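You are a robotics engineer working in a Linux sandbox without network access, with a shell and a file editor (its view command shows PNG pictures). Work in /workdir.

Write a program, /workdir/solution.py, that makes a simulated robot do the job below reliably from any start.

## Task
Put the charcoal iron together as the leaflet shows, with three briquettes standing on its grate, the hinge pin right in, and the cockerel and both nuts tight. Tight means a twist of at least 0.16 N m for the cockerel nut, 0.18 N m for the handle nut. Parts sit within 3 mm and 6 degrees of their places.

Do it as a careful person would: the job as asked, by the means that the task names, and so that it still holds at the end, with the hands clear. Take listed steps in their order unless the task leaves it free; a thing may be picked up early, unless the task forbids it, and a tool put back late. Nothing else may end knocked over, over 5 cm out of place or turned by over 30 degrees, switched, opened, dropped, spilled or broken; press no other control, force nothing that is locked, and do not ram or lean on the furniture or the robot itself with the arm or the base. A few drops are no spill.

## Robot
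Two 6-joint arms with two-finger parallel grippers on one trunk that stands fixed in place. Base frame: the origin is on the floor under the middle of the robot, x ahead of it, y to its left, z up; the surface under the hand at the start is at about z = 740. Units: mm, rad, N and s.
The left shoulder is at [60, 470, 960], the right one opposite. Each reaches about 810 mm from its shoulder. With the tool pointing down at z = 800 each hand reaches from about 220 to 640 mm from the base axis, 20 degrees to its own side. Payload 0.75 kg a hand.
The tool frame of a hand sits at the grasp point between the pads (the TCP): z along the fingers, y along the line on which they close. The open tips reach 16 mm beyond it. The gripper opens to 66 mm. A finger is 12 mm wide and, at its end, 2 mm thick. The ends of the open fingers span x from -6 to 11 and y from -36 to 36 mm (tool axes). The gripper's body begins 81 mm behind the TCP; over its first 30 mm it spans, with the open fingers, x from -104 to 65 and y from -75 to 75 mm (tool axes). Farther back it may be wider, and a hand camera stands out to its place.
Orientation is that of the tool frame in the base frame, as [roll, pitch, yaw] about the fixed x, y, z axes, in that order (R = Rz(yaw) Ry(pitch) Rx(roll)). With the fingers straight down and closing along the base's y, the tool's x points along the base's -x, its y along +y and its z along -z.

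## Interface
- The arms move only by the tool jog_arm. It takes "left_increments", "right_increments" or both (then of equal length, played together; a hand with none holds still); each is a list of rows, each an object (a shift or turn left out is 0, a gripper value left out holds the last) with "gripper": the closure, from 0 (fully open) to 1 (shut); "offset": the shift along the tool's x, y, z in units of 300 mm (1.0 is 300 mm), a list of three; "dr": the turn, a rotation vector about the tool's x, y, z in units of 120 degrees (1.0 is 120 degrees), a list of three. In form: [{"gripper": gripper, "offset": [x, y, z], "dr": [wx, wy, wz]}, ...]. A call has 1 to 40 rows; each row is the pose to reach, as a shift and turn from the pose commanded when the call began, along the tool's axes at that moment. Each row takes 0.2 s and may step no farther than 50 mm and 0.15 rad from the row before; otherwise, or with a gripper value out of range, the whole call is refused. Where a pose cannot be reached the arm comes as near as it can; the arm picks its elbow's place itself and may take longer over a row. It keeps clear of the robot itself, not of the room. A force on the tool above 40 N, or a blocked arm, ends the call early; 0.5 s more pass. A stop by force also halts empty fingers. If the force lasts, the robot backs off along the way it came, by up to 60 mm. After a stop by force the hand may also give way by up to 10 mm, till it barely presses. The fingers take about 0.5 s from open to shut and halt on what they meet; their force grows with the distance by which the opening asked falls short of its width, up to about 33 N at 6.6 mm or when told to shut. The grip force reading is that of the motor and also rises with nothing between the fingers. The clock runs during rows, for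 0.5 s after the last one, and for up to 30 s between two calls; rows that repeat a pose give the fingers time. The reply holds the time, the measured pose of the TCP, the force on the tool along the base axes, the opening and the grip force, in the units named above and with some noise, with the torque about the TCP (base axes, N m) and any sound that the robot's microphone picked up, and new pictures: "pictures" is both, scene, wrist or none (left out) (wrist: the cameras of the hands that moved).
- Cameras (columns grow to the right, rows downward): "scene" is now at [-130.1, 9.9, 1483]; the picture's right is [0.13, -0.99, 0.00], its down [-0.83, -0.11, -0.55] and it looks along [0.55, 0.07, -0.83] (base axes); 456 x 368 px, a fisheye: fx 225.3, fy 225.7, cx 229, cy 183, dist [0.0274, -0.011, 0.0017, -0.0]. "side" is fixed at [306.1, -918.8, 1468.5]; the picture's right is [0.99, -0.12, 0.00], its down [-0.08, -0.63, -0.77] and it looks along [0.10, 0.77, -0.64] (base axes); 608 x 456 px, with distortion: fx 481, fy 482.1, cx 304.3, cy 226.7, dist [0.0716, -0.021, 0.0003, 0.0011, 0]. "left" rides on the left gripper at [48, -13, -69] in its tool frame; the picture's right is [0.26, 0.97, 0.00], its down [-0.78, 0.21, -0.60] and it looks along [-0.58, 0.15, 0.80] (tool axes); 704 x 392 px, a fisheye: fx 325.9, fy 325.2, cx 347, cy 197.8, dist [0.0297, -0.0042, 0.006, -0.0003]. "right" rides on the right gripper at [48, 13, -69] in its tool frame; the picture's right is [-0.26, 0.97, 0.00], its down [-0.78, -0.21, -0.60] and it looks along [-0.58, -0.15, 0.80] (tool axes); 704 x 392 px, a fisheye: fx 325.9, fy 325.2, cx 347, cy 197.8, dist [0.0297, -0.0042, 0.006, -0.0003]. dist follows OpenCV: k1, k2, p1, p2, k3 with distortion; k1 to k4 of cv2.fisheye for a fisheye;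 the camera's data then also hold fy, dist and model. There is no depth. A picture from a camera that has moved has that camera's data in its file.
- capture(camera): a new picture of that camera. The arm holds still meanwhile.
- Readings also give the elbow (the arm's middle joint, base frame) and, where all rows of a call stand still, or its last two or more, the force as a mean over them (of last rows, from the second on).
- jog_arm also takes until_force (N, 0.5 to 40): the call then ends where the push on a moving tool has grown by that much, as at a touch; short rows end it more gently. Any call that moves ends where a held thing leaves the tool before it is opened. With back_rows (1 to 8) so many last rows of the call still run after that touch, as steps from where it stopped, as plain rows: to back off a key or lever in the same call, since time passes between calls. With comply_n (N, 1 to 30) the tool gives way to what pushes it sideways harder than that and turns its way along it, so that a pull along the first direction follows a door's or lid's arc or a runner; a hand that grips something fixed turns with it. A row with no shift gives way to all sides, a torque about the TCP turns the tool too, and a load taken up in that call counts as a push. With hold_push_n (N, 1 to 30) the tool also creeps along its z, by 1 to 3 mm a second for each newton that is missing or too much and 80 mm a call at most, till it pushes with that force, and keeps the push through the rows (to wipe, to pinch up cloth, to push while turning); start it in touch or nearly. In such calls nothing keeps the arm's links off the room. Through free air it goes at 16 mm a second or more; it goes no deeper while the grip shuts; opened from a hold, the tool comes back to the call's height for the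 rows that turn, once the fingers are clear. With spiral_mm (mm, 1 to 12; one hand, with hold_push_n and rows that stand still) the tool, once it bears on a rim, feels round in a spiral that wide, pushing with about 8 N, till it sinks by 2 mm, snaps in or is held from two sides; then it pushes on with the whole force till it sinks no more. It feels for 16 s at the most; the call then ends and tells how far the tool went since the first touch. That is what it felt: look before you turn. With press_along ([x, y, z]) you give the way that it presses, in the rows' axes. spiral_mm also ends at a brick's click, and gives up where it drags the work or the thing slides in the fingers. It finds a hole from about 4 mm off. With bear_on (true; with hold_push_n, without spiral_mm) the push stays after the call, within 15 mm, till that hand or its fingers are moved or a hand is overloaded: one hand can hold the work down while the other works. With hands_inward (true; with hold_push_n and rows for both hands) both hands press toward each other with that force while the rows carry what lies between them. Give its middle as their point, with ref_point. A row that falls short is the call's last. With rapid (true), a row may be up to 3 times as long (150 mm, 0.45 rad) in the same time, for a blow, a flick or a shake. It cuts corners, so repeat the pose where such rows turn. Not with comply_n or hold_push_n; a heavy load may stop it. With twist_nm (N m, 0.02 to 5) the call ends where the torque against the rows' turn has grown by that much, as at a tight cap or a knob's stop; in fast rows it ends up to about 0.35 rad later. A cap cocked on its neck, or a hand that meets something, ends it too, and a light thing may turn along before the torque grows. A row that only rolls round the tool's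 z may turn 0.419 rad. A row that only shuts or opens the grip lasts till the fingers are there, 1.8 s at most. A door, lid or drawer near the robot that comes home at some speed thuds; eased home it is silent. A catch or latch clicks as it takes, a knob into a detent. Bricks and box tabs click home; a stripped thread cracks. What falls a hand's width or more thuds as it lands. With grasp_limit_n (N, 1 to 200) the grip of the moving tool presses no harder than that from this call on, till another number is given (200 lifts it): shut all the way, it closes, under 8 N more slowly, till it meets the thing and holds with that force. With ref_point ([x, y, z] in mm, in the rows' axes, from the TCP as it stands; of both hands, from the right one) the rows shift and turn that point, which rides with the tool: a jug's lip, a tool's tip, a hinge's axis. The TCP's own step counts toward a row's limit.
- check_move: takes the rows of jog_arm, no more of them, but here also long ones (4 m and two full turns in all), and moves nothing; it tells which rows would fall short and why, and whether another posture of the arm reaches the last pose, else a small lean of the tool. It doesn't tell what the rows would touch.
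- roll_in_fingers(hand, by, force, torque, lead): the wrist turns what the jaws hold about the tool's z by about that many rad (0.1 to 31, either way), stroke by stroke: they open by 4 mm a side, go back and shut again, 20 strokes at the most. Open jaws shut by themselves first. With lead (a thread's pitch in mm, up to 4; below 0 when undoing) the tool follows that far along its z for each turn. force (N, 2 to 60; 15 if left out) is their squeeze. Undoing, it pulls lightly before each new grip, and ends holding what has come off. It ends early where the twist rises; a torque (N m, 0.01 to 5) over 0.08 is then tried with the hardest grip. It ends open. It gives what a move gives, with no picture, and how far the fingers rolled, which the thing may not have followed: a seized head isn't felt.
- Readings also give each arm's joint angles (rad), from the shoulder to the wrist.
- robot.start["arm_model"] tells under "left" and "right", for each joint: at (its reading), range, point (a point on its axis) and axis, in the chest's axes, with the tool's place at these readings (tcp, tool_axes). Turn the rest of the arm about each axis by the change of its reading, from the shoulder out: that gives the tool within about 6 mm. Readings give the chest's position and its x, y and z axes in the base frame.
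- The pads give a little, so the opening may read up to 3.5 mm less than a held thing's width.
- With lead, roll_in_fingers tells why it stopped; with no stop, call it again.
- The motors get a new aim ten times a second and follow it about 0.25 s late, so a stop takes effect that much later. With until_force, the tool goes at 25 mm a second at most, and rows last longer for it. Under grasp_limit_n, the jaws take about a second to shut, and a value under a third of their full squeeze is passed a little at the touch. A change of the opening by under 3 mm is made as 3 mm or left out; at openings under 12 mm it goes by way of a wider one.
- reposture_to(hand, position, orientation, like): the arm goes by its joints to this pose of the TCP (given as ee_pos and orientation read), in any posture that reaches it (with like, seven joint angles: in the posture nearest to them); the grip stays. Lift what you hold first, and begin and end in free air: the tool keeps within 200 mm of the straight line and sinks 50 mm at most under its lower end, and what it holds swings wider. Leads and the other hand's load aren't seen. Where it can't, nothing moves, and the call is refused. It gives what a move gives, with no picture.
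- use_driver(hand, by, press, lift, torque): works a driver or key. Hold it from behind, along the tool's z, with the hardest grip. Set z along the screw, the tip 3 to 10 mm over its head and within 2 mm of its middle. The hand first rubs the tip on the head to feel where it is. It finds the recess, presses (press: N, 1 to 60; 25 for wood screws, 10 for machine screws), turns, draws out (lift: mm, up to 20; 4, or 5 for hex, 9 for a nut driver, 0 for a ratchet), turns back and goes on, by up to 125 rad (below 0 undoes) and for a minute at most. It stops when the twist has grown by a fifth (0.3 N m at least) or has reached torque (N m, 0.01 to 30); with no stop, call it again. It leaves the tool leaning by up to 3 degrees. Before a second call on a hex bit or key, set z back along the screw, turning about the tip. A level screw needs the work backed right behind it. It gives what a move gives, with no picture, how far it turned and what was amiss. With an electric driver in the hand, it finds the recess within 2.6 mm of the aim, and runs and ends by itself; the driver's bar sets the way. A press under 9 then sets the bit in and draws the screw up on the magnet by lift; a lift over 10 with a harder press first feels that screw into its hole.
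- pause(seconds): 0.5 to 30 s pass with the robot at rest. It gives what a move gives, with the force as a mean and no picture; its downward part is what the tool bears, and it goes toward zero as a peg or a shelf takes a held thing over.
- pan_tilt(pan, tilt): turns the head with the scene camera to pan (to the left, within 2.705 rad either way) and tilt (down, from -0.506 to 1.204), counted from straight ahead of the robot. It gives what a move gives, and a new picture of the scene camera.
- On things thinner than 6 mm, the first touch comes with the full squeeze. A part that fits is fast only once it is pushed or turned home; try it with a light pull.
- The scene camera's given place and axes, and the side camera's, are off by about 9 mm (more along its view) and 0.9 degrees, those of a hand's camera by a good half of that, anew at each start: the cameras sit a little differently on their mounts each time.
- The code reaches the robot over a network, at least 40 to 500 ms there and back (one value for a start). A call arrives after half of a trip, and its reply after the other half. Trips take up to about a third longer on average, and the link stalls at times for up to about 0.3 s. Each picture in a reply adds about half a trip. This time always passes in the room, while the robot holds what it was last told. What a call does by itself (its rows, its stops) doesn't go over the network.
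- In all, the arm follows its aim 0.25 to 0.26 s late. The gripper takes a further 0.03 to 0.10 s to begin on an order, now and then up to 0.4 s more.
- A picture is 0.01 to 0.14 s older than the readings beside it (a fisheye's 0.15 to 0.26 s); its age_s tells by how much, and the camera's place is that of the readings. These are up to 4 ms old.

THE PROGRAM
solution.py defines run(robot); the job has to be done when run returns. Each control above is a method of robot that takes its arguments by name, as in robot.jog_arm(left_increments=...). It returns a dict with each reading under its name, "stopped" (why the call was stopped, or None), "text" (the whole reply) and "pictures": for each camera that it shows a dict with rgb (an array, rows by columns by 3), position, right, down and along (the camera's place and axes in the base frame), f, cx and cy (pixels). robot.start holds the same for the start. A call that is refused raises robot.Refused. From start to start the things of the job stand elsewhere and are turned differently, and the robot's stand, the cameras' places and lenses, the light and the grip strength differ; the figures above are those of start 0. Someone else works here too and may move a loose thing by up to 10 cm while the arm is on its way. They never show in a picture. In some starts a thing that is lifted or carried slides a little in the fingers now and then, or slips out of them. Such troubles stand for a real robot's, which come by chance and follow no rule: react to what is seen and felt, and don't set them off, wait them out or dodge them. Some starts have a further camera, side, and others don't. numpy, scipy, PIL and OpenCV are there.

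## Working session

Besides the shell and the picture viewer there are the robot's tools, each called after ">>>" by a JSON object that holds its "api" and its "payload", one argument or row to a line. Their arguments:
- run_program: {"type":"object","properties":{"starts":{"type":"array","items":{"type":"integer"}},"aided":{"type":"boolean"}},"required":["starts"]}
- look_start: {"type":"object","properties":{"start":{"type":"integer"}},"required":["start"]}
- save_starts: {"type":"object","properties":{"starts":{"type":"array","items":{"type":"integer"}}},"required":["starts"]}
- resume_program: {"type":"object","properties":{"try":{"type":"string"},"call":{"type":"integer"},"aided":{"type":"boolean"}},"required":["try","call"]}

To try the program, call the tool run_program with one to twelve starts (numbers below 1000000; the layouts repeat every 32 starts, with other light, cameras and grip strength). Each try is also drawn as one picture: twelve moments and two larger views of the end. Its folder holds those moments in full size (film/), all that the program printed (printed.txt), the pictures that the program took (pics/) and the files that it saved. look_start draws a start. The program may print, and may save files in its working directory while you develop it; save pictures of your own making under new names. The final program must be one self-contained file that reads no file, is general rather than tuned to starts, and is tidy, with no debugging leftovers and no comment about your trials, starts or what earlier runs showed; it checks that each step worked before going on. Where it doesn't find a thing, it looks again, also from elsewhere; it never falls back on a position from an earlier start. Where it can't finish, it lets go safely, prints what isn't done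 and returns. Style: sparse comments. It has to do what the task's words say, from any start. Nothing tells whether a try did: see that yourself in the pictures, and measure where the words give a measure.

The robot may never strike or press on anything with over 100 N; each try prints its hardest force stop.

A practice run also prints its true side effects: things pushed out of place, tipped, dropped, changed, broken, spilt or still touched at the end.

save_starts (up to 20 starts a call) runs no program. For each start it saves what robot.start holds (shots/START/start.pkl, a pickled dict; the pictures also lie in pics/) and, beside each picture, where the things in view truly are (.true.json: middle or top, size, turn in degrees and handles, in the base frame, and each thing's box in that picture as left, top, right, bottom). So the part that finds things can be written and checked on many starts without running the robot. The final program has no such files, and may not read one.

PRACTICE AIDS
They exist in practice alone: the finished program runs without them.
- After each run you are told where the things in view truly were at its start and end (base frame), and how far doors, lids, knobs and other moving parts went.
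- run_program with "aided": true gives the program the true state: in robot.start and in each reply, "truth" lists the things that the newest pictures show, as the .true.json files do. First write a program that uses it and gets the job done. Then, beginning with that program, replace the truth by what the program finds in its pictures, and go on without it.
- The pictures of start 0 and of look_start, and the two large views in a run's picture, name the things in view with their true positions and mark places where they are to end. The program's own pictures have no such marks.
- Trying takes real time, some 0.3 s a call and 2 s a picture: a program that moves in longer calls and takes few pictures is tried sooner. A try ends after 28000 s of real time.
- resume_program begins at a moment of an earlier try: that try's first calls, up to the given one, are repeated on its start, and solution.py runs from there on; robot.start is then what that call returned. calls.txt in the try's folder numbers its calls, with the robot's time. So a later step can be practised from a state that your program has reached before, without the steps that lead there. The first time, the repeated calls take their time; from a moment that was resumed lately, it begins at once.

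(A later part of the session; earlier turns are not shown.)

```bash
cd /workdir; wc src/*.py; sed -n '/^ *46[0-9] /,$p' runs/023_start18/trace.txt | head -220
```

```text
    99    341   2432 src/a_geom.py
   135    781   6224 src/b_shape.py
   163   1020   7585 src/c_parts.py
   209   1624  11393 src/d_view.py
   211   1350  10428 src/e_arm.py
   312   1964  15841 src/f_world.py
   114    915   6533 src/g_kinds.py
   233   1346  11390 src/h_shop.py
   246   1823  14588 src/i_plan.py
   139    691   6263 src/j_hands.py
   231   1114  10271 src/k_job.py
  2092  12969 102948 total
463 1127s look r lid:0.64[ 0.4 -0.7 -1. ][0.  0.6 0.2]
464 1131s look r lid:0.64[ 0.1 -0.5  0.1][-0.   0.3  0.3]
464 1131s dragged [330. -88.]104 hand [330. -87.]104 plan [337. -89.]101
464 1131s == CK 6 cpu30
464 1131s drags [330. -88.]104
464 1131s == CK 6 cpu30
464 1131s plan hinge pin[ 431. -471.  756.] r0@[ 431. -471.] r0@[ 361. -191.]
466 1138s look r hinge pin:0.52[0.  0.6 0.5][0.5 0.2 2.9]
467 1140s look r hinge pin:0.61[0.3 0.6 0.3][-0.1  0.  -2.6]
468 1142s look r hinge pin:0.62[-0.1  0.2  0.2][ 0.1 -0.2  0.1]
470 1145s reached r gap25.7 F[-5. -0.  3.] [-0.7 -0.4 -0.4]
471 1146s close r gap14.5 F[-6.  0.  2.] w16
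472 1148s look r hinge pin:0.51[-0.1 -0.3 -0. ][-1.4 -7.7 -8.3]
472 1148s == CK 6 cpu31
472 1148s plan hinge pin[ 430. -471.  811.] r0@[ 430. -471.] r1@[ 361. -191.]
475 1161s look r body:- hinge pin:0.49[0.2 0.1 0.3][-0.1  0.3 -0.7]
476 1165s look r body:0.43[0.6 0.6 0.8][ 0.1 -0.4 -0.3] hinge pin:0.43[ 0.1  0.2 -0.5][-0.9 -6.5 -1.3]
477 1169s look r body:0.45[ 0.2  0.3 -1.4][ 0.2 -0.8 -0.2] hinge pin:0.43[ 0.3  0.1 -0.4][-1.1 -7.1 -1.5]
479 1175s look r body:- hinge pin:0.49[-0.8  0.   0.5][0.7 8.1 5.8]
480 1177s look r body:0.39[ 0.7 -1.4 -0.3][-0.1 -0.2  0. ] hinge pin:0.41[ 0.4 -0.1 -0.3][-1.  -6.5 -1.4]
481 1179s approach r gap14.5 F[10.  8. -2.] [-0.5  1.  -0.5]
482 1180s slide r gap14.5 F[10.  8. -2.] 83.0 [-1.1  0.6 -0.3] 0.9
483 1182s slide r gap14.5 F[10.  8. -1.] 73.1 [-0.8  0.  -0.3] 0.8
484 1184s slide r gap14.5 F[10.  7. -4.] 63.2 [-0.4  0.4 -0.3] 0.3
485 1186s slide r gap14.5 F[ 9.  7. -2.] 53.4 [ 0.  -0.3 -0.6] 0.0
486 1187s slide r gap14.5 F[10.  7. -3.] 43.5 [-0.8  0.6 -1. ] 0.7
487 1189s slide r gap14.5 F[ 8.  6. -3.] 33.6 [-0.1 -0.1 -0.4] 0.1
488 1191s slide r gap14.5 F[ 8.  8. -3.] 23.8 [ 0.1 -0.2 -0.4] -0.1
489 1192s slide r gap14.5 F[ 8.  6. -3.] 13.9 [-0.1  0.7 -0.2] -0.1
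490 1194s slide r gap14.5 F[ 7.  6. -5.] 4.0 [ 0.2  0.8 -0. ] -0.4
495 1201s bear r gap14.5 F[14.  7. -8.] -6.1 [-5.2  0.4  0.6]
498 1205s look r hinge pin:0.58[0.9 3.3 6.3][ 1.8 -0.3 -3.5]
498 1205s seated hinge pin[ 356. -194.  827.] [-2.4  4.8  0.2] [ 1.5  0.2 -0. ] score0.58 n141 share0.25
498 1205s == CK 7 cpu34
498 1205s plan cockerel[ 389. -540.  752.] r9@[ 389. -540.] r0@[ 550. -540.] r48@[ 550. -540.] r52@[ 520. -540.] r0@[ 520. -540.] r0@[308.   3.]
501 1221s look r cockerel:0.63[-0.1 -1.1 -0.3][-0.2  0.2  0.5]
502 1224s look r cockerel:0.54[-0.6 -1.2 -0.5][-0.1  0.2  0.2]
503 1225s look r cockerel:0.51[-0.2 -0.7 -0.3][-0.1 -0.   0.1]
505 1228s reached r gap41.6 F[ 2. -2.  2.] [ 0.6  0.3 -1. ]
506 1230s close r gap34.3 F[ 0. -0.  5.] w32
507 1232s look r cockerel:0.53[-3.5 -0.6  0.1][0.8 4.1 0.3]
507 1232s == CK 7 cpu35
507 1232s plan cockerel[ 387. -539.  804.] r10@[ 387. -539.] r1@[ 550. -540.] r48@[ 550. -540.] r52@[ 520. -540.] r0@[ 520. -540.] r0@[308.   3.]
509 1244s look r cockerel:0.51[-0.8 -0.8 -0.3][-0.4  0.7 -0.5]
513 1250s bear r gap34.3 F[-0. -0. 10.] 0.6 [-1.8  0.6 -4.1]
516 1256s look r cockerel:0.59[-0.4 -0.8  0.9][-0.1 -0.6  0.6]
516 1256s == CK 7 cpu36
516 1256s plan cockerel[ 551. -540.  748.] r48@[ 551. -540.] r52@[ 550. -540.] r0@[ 550. -540.] r0@[309.   2.]
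519 1269s look r cockerel:0.75[-0.3 -0.5  0.9][0.  0.3 0.2]
520 1271s look r cockerel:0.58[-0.  -1.1  0.7][-0.   0.3  0.3]
521 1273s look r cockerel:0.53[ 0.5 -0.4  0.5][-0.1 -0.4  0.4]
523 1276s reached r gap41.9 F[-6. -0.  4.] [ 0.2  0.2 -0.3]
524 1278s close r gap35.0 F[-6. -0.  4.] w32
526 1281s !! Trouble: the cockerel was not gripped well
526 1281s == CK 7 cpu37
526 1281s plan cockerel[ 551. -539.  748.] r40@[ 551. -539.] r60@[ 550. -540.] r0@[ 550. -540.] r0@[309.   2.]
529 1294s look r cockerel:0.60[-4.3 -0.6  2.3][-0.7  8.4  1. ]
530 1296s look r cockerel:0.57[-0.4  0.7 -0.4][0.2 0.3 0.8]
531 1298s look r cockerel:0.56[-0.   0.5 -0.2][0.1 0.5 0.5]
533 1301s reached r gap41.9 F[-6. -1.  3.] [-0.5  0.9 -0.1]
534 1302s close r gap35.0 F[-6. -2.  3.] w32
536 1306s !! Trouble: the cockerel was not gripped well
536 1306s == CK 7 cpu38
536 1306s plan cockerel[ 550. -538.  748.] r40@[ 550. -538.] r60@[ 550. -540.] r0@[ 550. -540.] r0@[308.   2.]
537 1308s look r cockerel:0.59[-5.1 -1.3  2.7][-0.5  9.1  1.7]
537 1308s !! Trouble: there is no room to grip the cockerel
537 1308s == CK 7 cpu39
537 1308s plan cockerel[ 548. -536.  748.] r0@[ 548. -536.] r0@[ 550. -540.] r48@[ 550. -540.] r52@[ 550. -540.] r0@[ 550. -540.] r0@[308.   2.]
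540 1321s look r cockerel:0.68[-0.4 -0.6 -0.3][-1.1 -0.4  1.1]
541 1324s look r cockerel:0.57[-0.2 -0.3 -0.1][ 0.3  0.2 -1.2]
542 1325s look r cockerel:0.56[-0.1  0.4 -0.4][ 0.2  0.5 -1.1]
544 1328s reached r gap41.9 F[1. 1. 3.] [ 0.5 -0.8  0.9]
545 1330s close r gap34.6 F[-2.  2.  4.] w32
546 1332s look r cockerel:0.56[-3.8 -0.1  1.6][ 0.6  5.  -2.2]
546 1332s == CK 7 cpu40
546 1332s plan cockerel[ 543. -537.  799.] r0@[ 543. -537.] r1@[ 550. -540.] r48@[ 550. -540.] r52@[ 550. -540.] r0@[ 550. -540.] r0@[308.   2.]
547 1336s look r cockerel:0.57[-0.1 -0.6  0.7][ 1.2  0.6 -1.4]
551 1342s bear r gap34.6 F[-2.  0.  7.] -0.9 [-1.9  0.1 -2.6]
554 1348s look r cockerel:0.59[-2.1 -0.6  2.6][ 0.6  0.2 -0.4]
554 1348s == CK 7 cpu41
554 1348s plan cockerel[ 549. -539.  748.] r48@[ 549. -539.] r52@[ 550. -540.] r0@[ 550. -540.] r0@[308.   2.]
555 1353s look r cockerel:0.74[-0.1 -0.6  0.8][-0.1  0.3  0.4]
556 1355s look r cockerel:0.58[ 0.1 -0.6  0.5][-0.1  0.3  0.6]
557 1357s look r cockerel:0.54[ 0.2 -0.5  0.5][-0.3 -0.1  0.3]
559 1360s reached r gap41.6 F[-6. -0.  5.] [ 0.2 -0.4 -1.4]
560 1362s close r gap35.0 F[-6. -0.  7.] w32
562 1365s !! Trouble: the cockerel was not gripped well
562 1365s == CK 7 cpu42
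562 1365s plan cockerel[ 549. -539.  748.] r48@[ 549. -539.] r52@[ 550. -540.] r0@[ 550. -540.] r0@[308.   2.]
563 1368s look r cockerel:0.71[-3.3  0.1  0.1][0. 7. 1.]
563 1368s !! Trouble: there is no room to grip the cockerel
563 1368s Traceback (most recent call last):
  File "solution.py", line 2178, in run
    job=job or Job(R);job.work()
                      ~~~~~~~~^^
  File "solution.py", line 2083, in work
    self.advance(STEPS[len(self.fitted)])
    ~~~~~~~~~~~~^^^^^^^^^^^^^^^^^^^^^^^^^
  File "solution.py", line 2057, in advance
    self.take(thing, chain[0])
    ~~~~~~~~~^^^^^^^^^^^^^^^^^
  File "solution.py", line 1779, in take
    self.grasp(thing, link.arm, link.grip, link.same)
    ~~~~~~~~~~^^^^^^^^^^^^^^^^^^^^^^^^^^^^^^^^^^^^^^^
  File "solution.py", line 1771, in grasp
    self.reach(thing, arm, grip, same)
    ~~~~~~~~~~^^^^^^^^^^^^^^^^^^^^^^^^
  File "solution.py", line 1750, in reach
    raise Trouble(f"there is no room to grip the {thing.kind.name}")
<run_path>.Trouble: there is no room to grip the cockerel
```

```bash
cd /workdir; cat src/a_geom.py src/c_parts.py src/e_arm.py
```

```text
"""Assembles the charcoal iron with two arms, guided by the cameras on the hands.

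The parts' edges are fitted in the pictures, and one Kalman filter follows the parts' poses together with
the errors of the arms' joints and camera mounts. Lengths are in mm, poses are 4 x 4 matrices.
"""
import copy
from collections import Counter
from functools import lru_cache
from types import SimpleNamespace

import cv2
import numpy as np
from scipy.ndimage import minimum_filter, uniform_filter
from scipy.spatial import ConvexHull
from scipy.spatial.transform import Rotation

DEG = np.pi / 180
X, Y, Z = np.eye(3)
TABLE = 740.0
norm = np.linalg.norm


class Trouble(Exception):
    """A step did not work."""


# Geometry

def unit(v):
    return v / (norm(v, axis=-1, keepdims=True) + 1e-12)


def frame(p=(0, 0, 0), R=None):
    T = np.zeros(np.shape(p)[:-1] + (4, 4)) + np.eye(4)
    T[..., :3, 3] = p
    if R is not None:
        T[..., :3, :3] = R
    return T


def shift(x=0.0, y=0.0, z=0.0):
    return frame(np.stack(np.broadcast_arrays(x, y, z), -1))


def skew(v):
    return np.array([[0, -v[2], v[1]], [v[2], 0, -v[0]], [-v[1], v[0], 0]])


def turn(axis, degrees):
    a = np.asarray(degrees)[..., None, None] * DEG
    K = skew(axis)
    return frame(np.zeros(a.shape[:-2] + (3,)), np.eye(3) + np.sin(a) * K + (1 - np.cos(a)) * (K @ K))


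def twist(v):
    return frame(v[..., :3], Rotation.from_rotvec(v[..., 3:]).as_matrix())


def untwist(T):
    return np.concatenate([T[..., :3, 3], Rotation.from_matrix(T[..., :3, :3]).as_rotvec()], -1)


def inv(T):
    R = np.swapaxes(T[..., :3, :3], -1, -2)
    return frame(-(R @ T[..., :3, 3:])[..., 0], R)


def carry(T, P):
    P = np.asarray(P)
    return P @ np.swapaxes(T[..., :3, :3], -1, -2) + (T[..., None, :3, 3] if P.ndim > 1 else T[..., :3, 3])


def adjoint(T):
    R = T[:3, :3]
    return np.block([[R, skew(T[:3, 3]) @ R], [np.zeros((3, 3)), R]])


def heading(v):
    return np.arctan2(v[..., 1], v[..., 0]) / DEG


def wrap(degrees):
    return (degrees + 180) % 360 - 180


def angle(a, b):
    return np.arccos(np.clip((unit(a) * unit(b)).sum(-1), -1, 1)) / DEG


def blend(A, B, t):
    return A @ twist(untwist(inv(A) @ B) * np.asarray(t)[..., None])


def spread(mm, degrees):
    return np.diag(np.r_[np.broadcast_to(mm, 3), np.broadcast_to(degrees, 3) * DEG] ** 2)


def mesh(*ranges):
    return [a.ravel() for a in np.meshgrid(*ranges, indexing="ij")]


# The parts. The iron's frame has its origin under the rear wall, x toward the nose and z up.

IRON, STEEL, BRASS, RED, WOOD, BARE, BORE = range(7)
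STATIONS = np.array([0, 24.8, 63.7, 104.2, 134.7, 164.7, 195.3, 220])
WIDTHS = np.array([43.8, 49.8, 53.7, 52.8, 47.7, 36.7, 19.3, 1.3])
SOLE, FLOOR, RIM, WALL, DECK, LID = 7.8, 11.8, 78.2, 4.0, 166.7, 2.8
BAYS = np.array([29.7, 77.6, 125.4])
HINGE_X, HINGE_Z, LUG = -12.9, 86.5, 41.7
FRONT_STUD, FRONT_TOP = 189.0, 92.4
STUDS, STUD_TOP = (30.0, 140.0), 102.3
SHORT, LONG = 20.0, 38.0
BIRD = np.array([
    (3.2, 14.8), (4.4, 20.4), (16.2, 29.6), (14.6, 37.2), (18.9, 36.2), (14.9, 44.9), (19.6, 43.0), (17.2, 49.0),
    (11.1, 51.2), (5.6, 45.5), (3.6, 36.7), (-1.4, 33.6), (-7.0, 37.5), (-9.1, 44.1), (-10.0, 52.9), (-15.2, 53.8),
    (-19.1, 51.8), (-18.4, 48.0), (-22.4, 45.6), (-17.7, 44.1), (-17.6, 40.9), (-15.7, 39.1), (-15.8, 30.5),
    (-12.3, 23.3), (-5.7, 18.9), (-4.7, 13.9)])
BOTH = (-1, 1)


def half_width(x):
    return np.interp(x, STATIONS, WIDTHS)


def mirrored(x, w):
    return np.r_[np.c_[x, -np.array(w)], np.c_[x, w][::-1]]


def wall_piece(a, b, side, z, **options):
    u, v = half_width([a, b])
    outline = np.array([(a, u - WALL), (b, v - WALL), (b, v), (a, u)]) * [1, side]
    return prism(outline[::side], z, RIM, IRON, **options)


def body_shape():
    def top(middle):
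        return middle[:, 2] > RIM - 1

    outline = mirrored(STATIONS, WIDTHS)
    nose = np.r_[DECK, STATIONS[6:]]
    pieces = [prism(outline, SOLE, RIM - 5, IRON, solid=False, drawn=lambda middle: middle[:, 2] < RIM - 12),
              prism(outline, 0, SOLE, STEEL, drawn=False),
              prism(mirrored(nose, half_width(nose)), SOLE, RIM, IRON, drawn=top),
              box((0, WALL), (-WIDTHS[0], WIDTHS[0]), (SOLE, RIM), IRON, drawn=top),
              lathe([(2.8, RIM), (2.8, FRONT_TOP)], STEEL, 12, FRONT_STUD),
              box((-7.2, 0), (-17, 17), (9.5, 16.5), IRON),
              mark(circle(11, 16, 34.5), 0, IRON).moved(turn(Y, -90))]
    notches = 21 + 20.96 * np.arange(7)
    for s in BOTH:
        pieces += [box((-21.6, 0), (s * 34.2, s * LUG), (65, 95), IRON),
                   box((-7.2, 0), (s * 17, s * 26), (9.5, 46.4), IRON)]
        pieces += [mark(circle(3.65, 12, HINGE_X, s * HINGE_Z), y, IRON).moved(turn(X, 90 * s)) for y in (-34.2, LUG)]
        pieces += [wall_piece(a, b, s, SOLE, drawn=False) for a, b in zip(STATIONS, np.r_[STATIONS[1:5], DECK])]
        pieces += [wall_piece(a, b, s, RIM - 5, solid=False, drawn=top)
                   for a, b in zip(np.r_[WALL, notches + 6], np.r_[notches - 6, DECK])]
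    return Shape(pieces)


def lid_shape():
    return Shape([prism(mirrored(STATIONS, WIDTHS), 0, LID, IRON),
                  box((-21, 0), (-32.8, 32.8), (0, 15.5), IRON),
                  box((65.8, 107.7), (-7.7, 7.7), (LID, 16.5), IRON),
                  mark(circle(4.4, 12, FRONT_STUD + 0.3), LID, IRON),
                  *(lathe([(2.8, LID), (2.8, STUD_TOP)], STEEL, 12, x) for x in STUDS),
                  *(mark(circle(3.5, 12, -13.1, s * 7.8), 32.8, IRON).moved(turn(X, 90 * s)) for s in BOTH)])


def grate_shape():
    outline = mirrored([0.7, 19.1, 58.4, 99, 129.7, 160], [39, 44.1, 48.2, 47.3, 42.1, 29.6])
    slots = np.add.outer(BAYS, [-11.9, 0, 11.9]).ravel()
    return Shape([prism(outline, 5.9, 9.5, IRON), prism(outline * [0.9, 0.8] + [8, 0], 0, 5.9, IRON, drawn=False),
                  *(box((x - 1.8, x + 1.8), (-12.6, 12.6), (9.5, top), IRON)
                    for x, top in ((5.2, 15.3), (53.4, 56), (101.7, 56), (149.9, 15.3))),
                  *(box((3.5, 151.5), (s * 22.1, s * 23.8), (9.5, 13.3), IRON) for s in BOTH),
                  *(mark(mirrored([x - 2.6, x + 2.6], [19.3, 19.3]), 9.5, IRON) for x in slots)])


def briquette_shape():
    return Shape([lathe([(19, 0), (19, 44)], IRON, 6), mark(circle(4.5, 12), 44, IRON)])


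def shutter_shape():
    return Shape([prism(mirrored([0, 2.6, 46], [18.2, 20.8, 20.8]), 0, 2.6, BRASS),
                  box((34.3, 45.6), (-8.8, 8.8), (2.6, 12.5), BRASS)])


def pin_shape():
    return Shape([lathe([(6, 0), (8, 2), (8, 16)], BRASS), lathe([(2.45, 16), (2.45, 99), (1.2, 104)], STEEL, 12)])


def cockerel_shape():
    lobes = [0, 1, 24, 25], [1, 2, 11, 22, 23, 24], [2, 3, 5, 7, 8, 9, 10, 11], [11, 12, 13, 21, 22], \
        [13, 14, 15, 16, 17, 19, 21]
    bird = [prism(BIRD, -3.5, 3.5, BRASS, solid=False)] + [prism(BIRD[i], -3.5, 3.5, BRASS, drawn=False) for i in lobes]
    return Shape([*(piece.moved(turn(X, 90)) for piece in bird),
                  lathe([(12.5, 0), (12.5, 4.4), (10.8, 9.5), (6.8, 14.9)], BRASS),
                  mark(circle(4), 0, BRASS).moved(turn(X, 180))])


def sleeve_shape(length):
    return Shape([lathe([(8.1, 0), (8.1, length)], STEEL), mark(circle(3.45), length, STEEL),
                  mark(circle(3.45), 0, STEEL).moved(turn(X, 180))])


def shield_shape():
    a = np.linspace(0, np.pi / 2, 6)
    corner = np.c_[55.7 + 18.3 * np.cos(a), 8.7 + 18.3 * np.sin(a)]
    half = np.r_[corner, corner[::-1] * [-1, 1]]
    return Shape([prism(np.r_[half, -half], 0, 2, BRASS), *(mark(circle(3.6, 12, s * 55), 2, BRASS) for s in BOTH)])


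def handle_shape():
    grip = lathe([(11.6 - 2.2 * u * u, 39.5 * u) for u in np.linspace(-1, 1, 7)], RED)
    return Shape([grip.moved(shift(z=11.5) @ turn(Y, 90)),
                  *(box((s * 39.5, s * 72), (-11.5, 11.5), (0, 23), RED) for s in BOTH),
                  *(mark(circle(4.4, 12, s * 55.4), 23, RED) for s in BOTH)])


def nut_shape():
    return Shape([lathe([(7.7, 0), (7.7, 5.8)], BRASS), lathe([(12.7, 5.8), (12.7, 13.4), (11.7, 14.8)], BRASS),
                  mark(circle(3), 14.8, BRASS)])


def board_shape():
    return Shape([box((-80, 80), (-125, 125), (0, 8), WOOD), box((15.5, 73.5), (10.2, 30.2), (8, 23.7), WOOD),
                  box((65.8, 76.6), (-79, -61.2), (8, 16.1), WOOD),
                  *(lathe([(2.7, 8), (2.7, 17.3)], WOOD, 8, -55, y) for y in range(-100, 101, 50))])


def stand_shape():
    return Shape([box((-50, 50), (-35, 35), (0, 6), WOOD),
                  *(box((s * 26, s * 34), (t * 27.5, t * 35), (6, 19), WOOD) for s in BOTH for t in BOTH)])


def leaflet_shape():
    side = [(0, 0), (200, 0), (129, 265), (122, 268), (-3, 3)]
    return Shape([prism(side, -207, 207, STEEL, drawn=False).moved(turn(X, 90))])


@lru_cache(None)
def finger_shape(gap):
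    side = np.array([(8.4, 16), (19.7, -39.5), (26.8, -46.7), (28.8, -52.9), (28.4, -59.6), (26.8, -65.4),
                     (24, -81), (-26, -81), (-20.6, -39.5), (-1.5, 16)])
    inner = gap / 2 + 0.09 * (16 - side[:, 1])
    outer = gap / 2 + np.where(side[:, 1] > 0, 1.9, 25.3 + 0.32 * (-39.5 - side[:, 1]))
    pieces = []
    for s in BOTH:
        rings = np.array([np.c_[side[:, 0], s * y, side[:, 1]] for y in (inner, outer)])[::s]
        pieces += [Piece(rings, IRON, solid=False, drawn=lambda middle: middle[:, 2] > -64),
                   Piece(rings[:, [0, 1, 8, 9]], IRON, drawn=False), Piece(rings[:, 1:9], IRON, drawn=False)]
    return Shape(pieces)


@lru_cache(None)
def palm_shape(side):
    bracket = prism([(-106, -150), (-26, -160), (-26, -81), (-50, -81), (-106, -92)], -24, 24, IRON).moved(turn(X, 90))
    return Shape([box((-26, 26), (-76, 76), (-125, -81), IRON), box((-35, 35), (-35, 35), (-215, -125), IRON), bracket,
                  box((36, 64), (0, side * 26), (-92, -60), IRON)])


PLATFORM = Shape([box((-400, 182), (-640, 640), (TABLE, 835), IRON),
                  *(lathe([(80, 835), (80, 1000)], IRON, 12, 60, s * 470) for s in BOTH)])


# The arms. Their six joints are the waist, shoulder, elbow, forearm roll, wrist pitch and wrist roll.

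LOW = np.array([-1.9, -1.815, 0.035, -3.054, 0.15, -3.054])
HIGH = np.array([1.9, 1.2217, 3.1067, 3.054, 2.199, 3.054])
# With these limits the left elbow stays under the shelf on the wall
STOOPED = np.array([-1.9, 0.04, 0.035, -3.054, 0.15, -3.054])
PARKED = np.array([0.1, 0.14, 1.35, 0, 1.95, 0])
UPPER_ARM, CRANK, FOREARM, HAND = np.hypot(300, 59.55), np.arctan2(59.55, 300), 300.0, 199.8
OPEN = 66.0
DOWN = turn(Y, 180)
PAD = shift(3.4, 0, 10)
DRAG = np.array([0.08, 0.2, 0.18, 0.1, 0.13, 0.14]) * DEG


def shoulder(side):
    return np.array([60.0, -470.0 * side, 960.0])


def forward(side, q):
    a = np.moveaxis(np.asarray(q), -1, 0) / DEG
    return (frame(shoulder(side)) @ turn(Z, side * a[0]) @ turn(Y, a[1]) @ shift(59.55, 0, 300) @ turn(Y, a[2] - 90)
            @ shift(FOREARM) @ turn(X, side * a[3]) @ turn(Y, a[4]) @ turn(X, side * a[5]) @ shift(HAND) @ turn(Y, 90))


def span(weight):
    """How far the wrist may go from the shoulder. Farther out, a load makes the joints' friction read as a blow."""
    return UPPER_ARM + FOREARM - 6 - 150 * weight ** 2


def inverse(side, T, weight=0.0):
    """The joints for tool poses, and how far (rad) they are from a limit, negative beyond it."""
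    w = T[..., :3, 3] - T[..., :3, 2] * HAND - shoulder(side)
    waist, r = np.arctan2(w[..., 1], w[..., 0]), np.hypot(w[..., 0], w[..., 1])
    spare = span(weight) - norm(w, axis=-1)
    d = np.clip(norm(w, axis=-1), 30, UPPER_ARM + FOREARM - 3)
    rise = np.arctan2(r, w[..., 2])
    upper = rise - np.arccos((UPPER_ARM ** 2 + d * d - FOREARM ** 2) / (2 * UPPER_ARM * d))
    pitch = np.arctan2(UPPER_ARM * np.cos(upper) - d * np.cos(rise), d * np.sin(rise) - UPPER_ARM * np.sin(upper))
    M = turn(Y, -pitch / DEG) @ turn(Z, -waist / DEG) @ T @ turn(Y, -90)
    q = np.stack([side * waist, upper - CRANK, pitch + np.pi / 2 - upper + CRANK,
                  side * np.arctan2(M[..., 1, 0], -M[..., 2, 0]), np.arccos(np.clip(M[..., 0, 0], -1, 1)),
                  side * np.arctan2(M[..., 0, 1], M[..., 0, 2])], -1)
    return q, np.minimum(np.minimum(q - LOW, HIGH - q).min(-1), spare / 100)


def drawn_in(side, T, weight):
    """Tool poses, shifted level toward the shoulder as far as it takes to keep the arm well bent."""
    w = T[..., :3, 3] - T[..., :3, 2] * HAND - shoulder(side)
    excess = norm(w[..., :2], axis=-1) - np.sqrt(np.maximum((span(weight) - 12) ** 2 - w[..., 2] ** 2, 1))
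    return frame(-np.maximum(excess, 0)[..., None] * unit(w * [1, 1, 0])) @ T


def attitude(yaw=0.0, lean=0.0, toward=0.0):
    """A tool that points down, turned by yaw and then leant so that its fingers point toward a heading."""
    return turn(Z, toward) @ turn(Y, -np.asarray(lean)) @ turn(Z, np.asarray(yaw) - toward) @ DOWN


def eased(n):
    t = np.arange(1, n + 1) / n
    return t - 0.4 * np.sin(2 * np.pi * t) / (2 * np.pi)


class Arm:
    """One arm. Its joints truly stand at the readings plus the offsets, which the filter finds."""

    def __init__(self, robot, name, slot):
        self.robot, self.name, self.side = robot, name, 1 if name == "right" else -1
        self.slot, self.mount_slot = slice(slot, slot + 6), slice(slot + 6, slot + 12)
        self.low = LOW if name == "right" else STOOPED
        self.offsets, self.sense, self.drag = np.zeros(6), np.zeros(6), DRAG.copy()
        self.doubt = np.diag(np.r_[np.zeros(6), 0.3 * DRAG] ** 2)
        self.held, self.opening, self.halted = None, OPEN, False
        self.unlearn()
        self.take(robot.start)
        self.lose_step()
        self.read_at_picture = self.read
        self.mount = inv(self.reading) @ camera_pose(robot.start["pictures"][name])

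    def take(self, reply):
        def value(key):
            return np.array(reply[f"{self.name}_{key}"])

        self.reply = reply
        self.reading = frame(value("ee_pos"), Rotation.from_euler("xyz", value("orientation")).as_matrix())
        self.read = inverse(self.side, self.reading)[0]
        self.gap, self.force = float(value("finger_gap")), value("wrist_force")
        return reply

    @property
    def joints(self):
        return self.read + self.offsets

    @property
    def pose(self):
        return forward(self.side, self.joints)

    @property
    def weight(self):
        return self.held.kind.weight if self.held else 0.0

    @property
    def goal(self):
        """The joints that the arm was last sent to."""
        return self.target + self.offsets

    def jacobian(self, q):
        return untwist(inv(forward(self.side, q)) @ forward(self.side, q + 1e-5 * np.eye(6))).T / 1e-5

    def solve(self, T, weight=0.0):
        q, slack = inverse(self.side, T, weight)
        return q, np.minimum(slack, np.minimum(q - self.offsets - self.low, HIGH - q + self.offsets).min(-1))

    def lags(self, q):
        """How far the soft joints come to rest from their aims: by weight and, either way, by friction."""
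        reach = norm((carry(forward(self.side, q), -110 * Z) - shoulder(self.side))[..., :2], axis=-1)
        elbow = UPPER_ARM * np.sin(q[..., 1] + CRANK)
        own = np.stack([reach + 0.8 * elbow, reach - elbow], -1) @ np.eye(6)[1:3] * DEG / 600
        load = np.stack([reach, reach - elbow], -1) @ np.eye(6)[1:3] * self.weight * DEG / 400
        return self.sag + own + load, self.drag + abs(own + 0.3 * load) * [0, 0.5, 0.25, 0, 0, 0]

    def play(self, path, opening=None, rest=0, pictures="none", **options):
        """Runs through a path of joints, aiming past them by their lag, and lets the arm rest for some rows."""
        aims, place, targets = [self.aim], self.read, np.asarray(path) - self.offsets
        self.sense = np.zeros(6)
        for self.target, sag, drag in zip(targets, *self.lags(targets)):
            moving = abs(self.target - place) > 0.04 * DEG
            self.sense = np.where(moving, np.sign(self.target - place), self.sense)
            place = np.where(moving, self.target, place)
            aim = np.where(self.sense != 0, self.target - sag + self.sense * drag, aims[-1])
            aim = np.clip(aim, LOW - 0.05 * np.eye(6)[4], HIGH)
            move = untwist(inv(forward(self.side, aims[-1])) @ forward(self.side, aim))
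            aims += list(np.linspace(aims[-1], aim, int(max(norm(move[:3]) / 46, norm(move[3:]) / 0.112)) + 2)[1:])
        while len(aims) > 1:
            T, self.aim, aims = forward(self.side, aims[:23]), aims[:23][-1], aims[22:]
            last = len(aims) < 2
            self.send(inv(T[0]) @ T[1:], opening, rest * last, pictures=pictures if last else "none", **options)
            if self.halted:
                break

    def send(self, moves, opening=None, rest=0, **options):
        rows = [{"offset": (s[:3] / 300).tolist(), "dr": (s[3:] / (120 * DEG)).tolist()} for s in untwist(moves)]
        rows += rows[-1:] * rest
        if opening is not None:
            self.opening = opening
            rows = [dict(row, gripper=1 - opening / OPEN) for row in rows]
        reply = self.take(self.robot.jog_arm(**{self.name + "_increments": rows}, **options))
        self.halted = bool(reply["stopped"]) or "out of reach" in reply["text"]
        if self.halted or {"hold_push_n", "comply_n"} & set(options):
            self.lose_step()
        return reply

    def lose_step(self):
        """A call that ends early or gives way leaves the commanded pose known only roughly."""
        self.target, self.aim, self.in_step = self.read, self.read - self.lags(self.read)[0], False

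    def regain_step(self):
        if self.in_step:
            return
        self.aim = np.clip(self.read - self.lags(self.read)[0], LOW + 0.02, HIGH - 0.02)
        T = forward(self.side, self.aim)
        self.take(self.robot.reposture_to(
            hand=self.name, position=T[:3, 3].tolist(), like=np.insert(self.aim, 2, 0).tolist(),
            orientation=Rotation.from_matrix(T[:3, :3]).as_euler("xyz").tolist()))
        self.target, self.in_step = self.read, True

    def unlearn(self):
        """The sag changes with the posture and the load."""
        self.sag = np.zeros(6)
        self.doubt[:6] = self.doubt[:, :6] = 0
        self.doubt[:6, :6] = np.diag((np.array([0.1, 0.3, 0.35, 0.2, 0.3, 0.2]) * DEG) ** 2)

    def between(self, a, b, step, straight=False):
        """Joints on the way from a to b, near enough to one another to be rows."""
        T = forward(self.side, a + np.outer(np.linspace(0, 1, 11), b - a))
        moves = untwist(inv(T[:-1]) @ T[1:])
        t = eased(int(14 * max(norm(moves[:, :3], axis=1).max() / step, norm(moves[:, 3:], axis=1).max() / 0.105)) + 1)
        if straight and abs(b - a).max() < 1:
            return inverse(self.side, blend(T[0], T[-1], t))[0]
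        return a + np.outer(t, b - a)

    def glide(self, T, step=12, opening=None, rest=2, **options):
        """Moves the tool in a straight line."""
        start = forward(self.side, self.goal)
        move = untwist(inv(start) @ T)
        n = int(max(norm(move[:3]) / step, norm(move[3:]) / 0.08)) + 1
        self.play(self.solve(blend(start, T, np.arange(1, n + 1) / n))[0], opening, rest, **options)

    def miss(self, point=PAD):
        """How far a point of the tool is from where it was sent, in the robot's axes."""
        return (forward(self.side, self.goal) @ point - self.pose @ point)[:3, 3]

    def tune(self):
        """Learns the joints' sag and drag from where the last move, a free one, has ended."""
        moved = self.sense != 0
        J = self.jacobian(self.joints)
        back = np.linalg.inv(J)
        noise = back @ spread(0.3, 0.08) @ back.T + np.eye(6) * (0.04 * DEG) ** 2
        H = np.c_[np.eye(6), -np.diag(self.sense)][moved]
        self.doubt[:6, :6] += 0.3 * noise + np.diag((np.array([0, 0.03, 0.03, 0, 0, 0]) * DEG) ** 2)
        gain = np.linalg.solve(H @ self.doubt @ H.T + noise[moved][:, moved], H @ self.doubt).T
        change = gain @ (self.read - self.target)[moved]
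        self.sag, self.drag = self.sag + change[:6], np.maximum(self.drag + change[6:], 0)
        self.doubt -= gain @ H @ self.doubt
        self.sense = np.zeros(6)

    def grip(self, opening, **options):
        """Moves the fingers alone."""
        self.opening = opening
        return self.take(self.robot.jog_arm(**{self.name + "_increments": [{"gripper": 1 - opening / OPEN}]}, **options))
```

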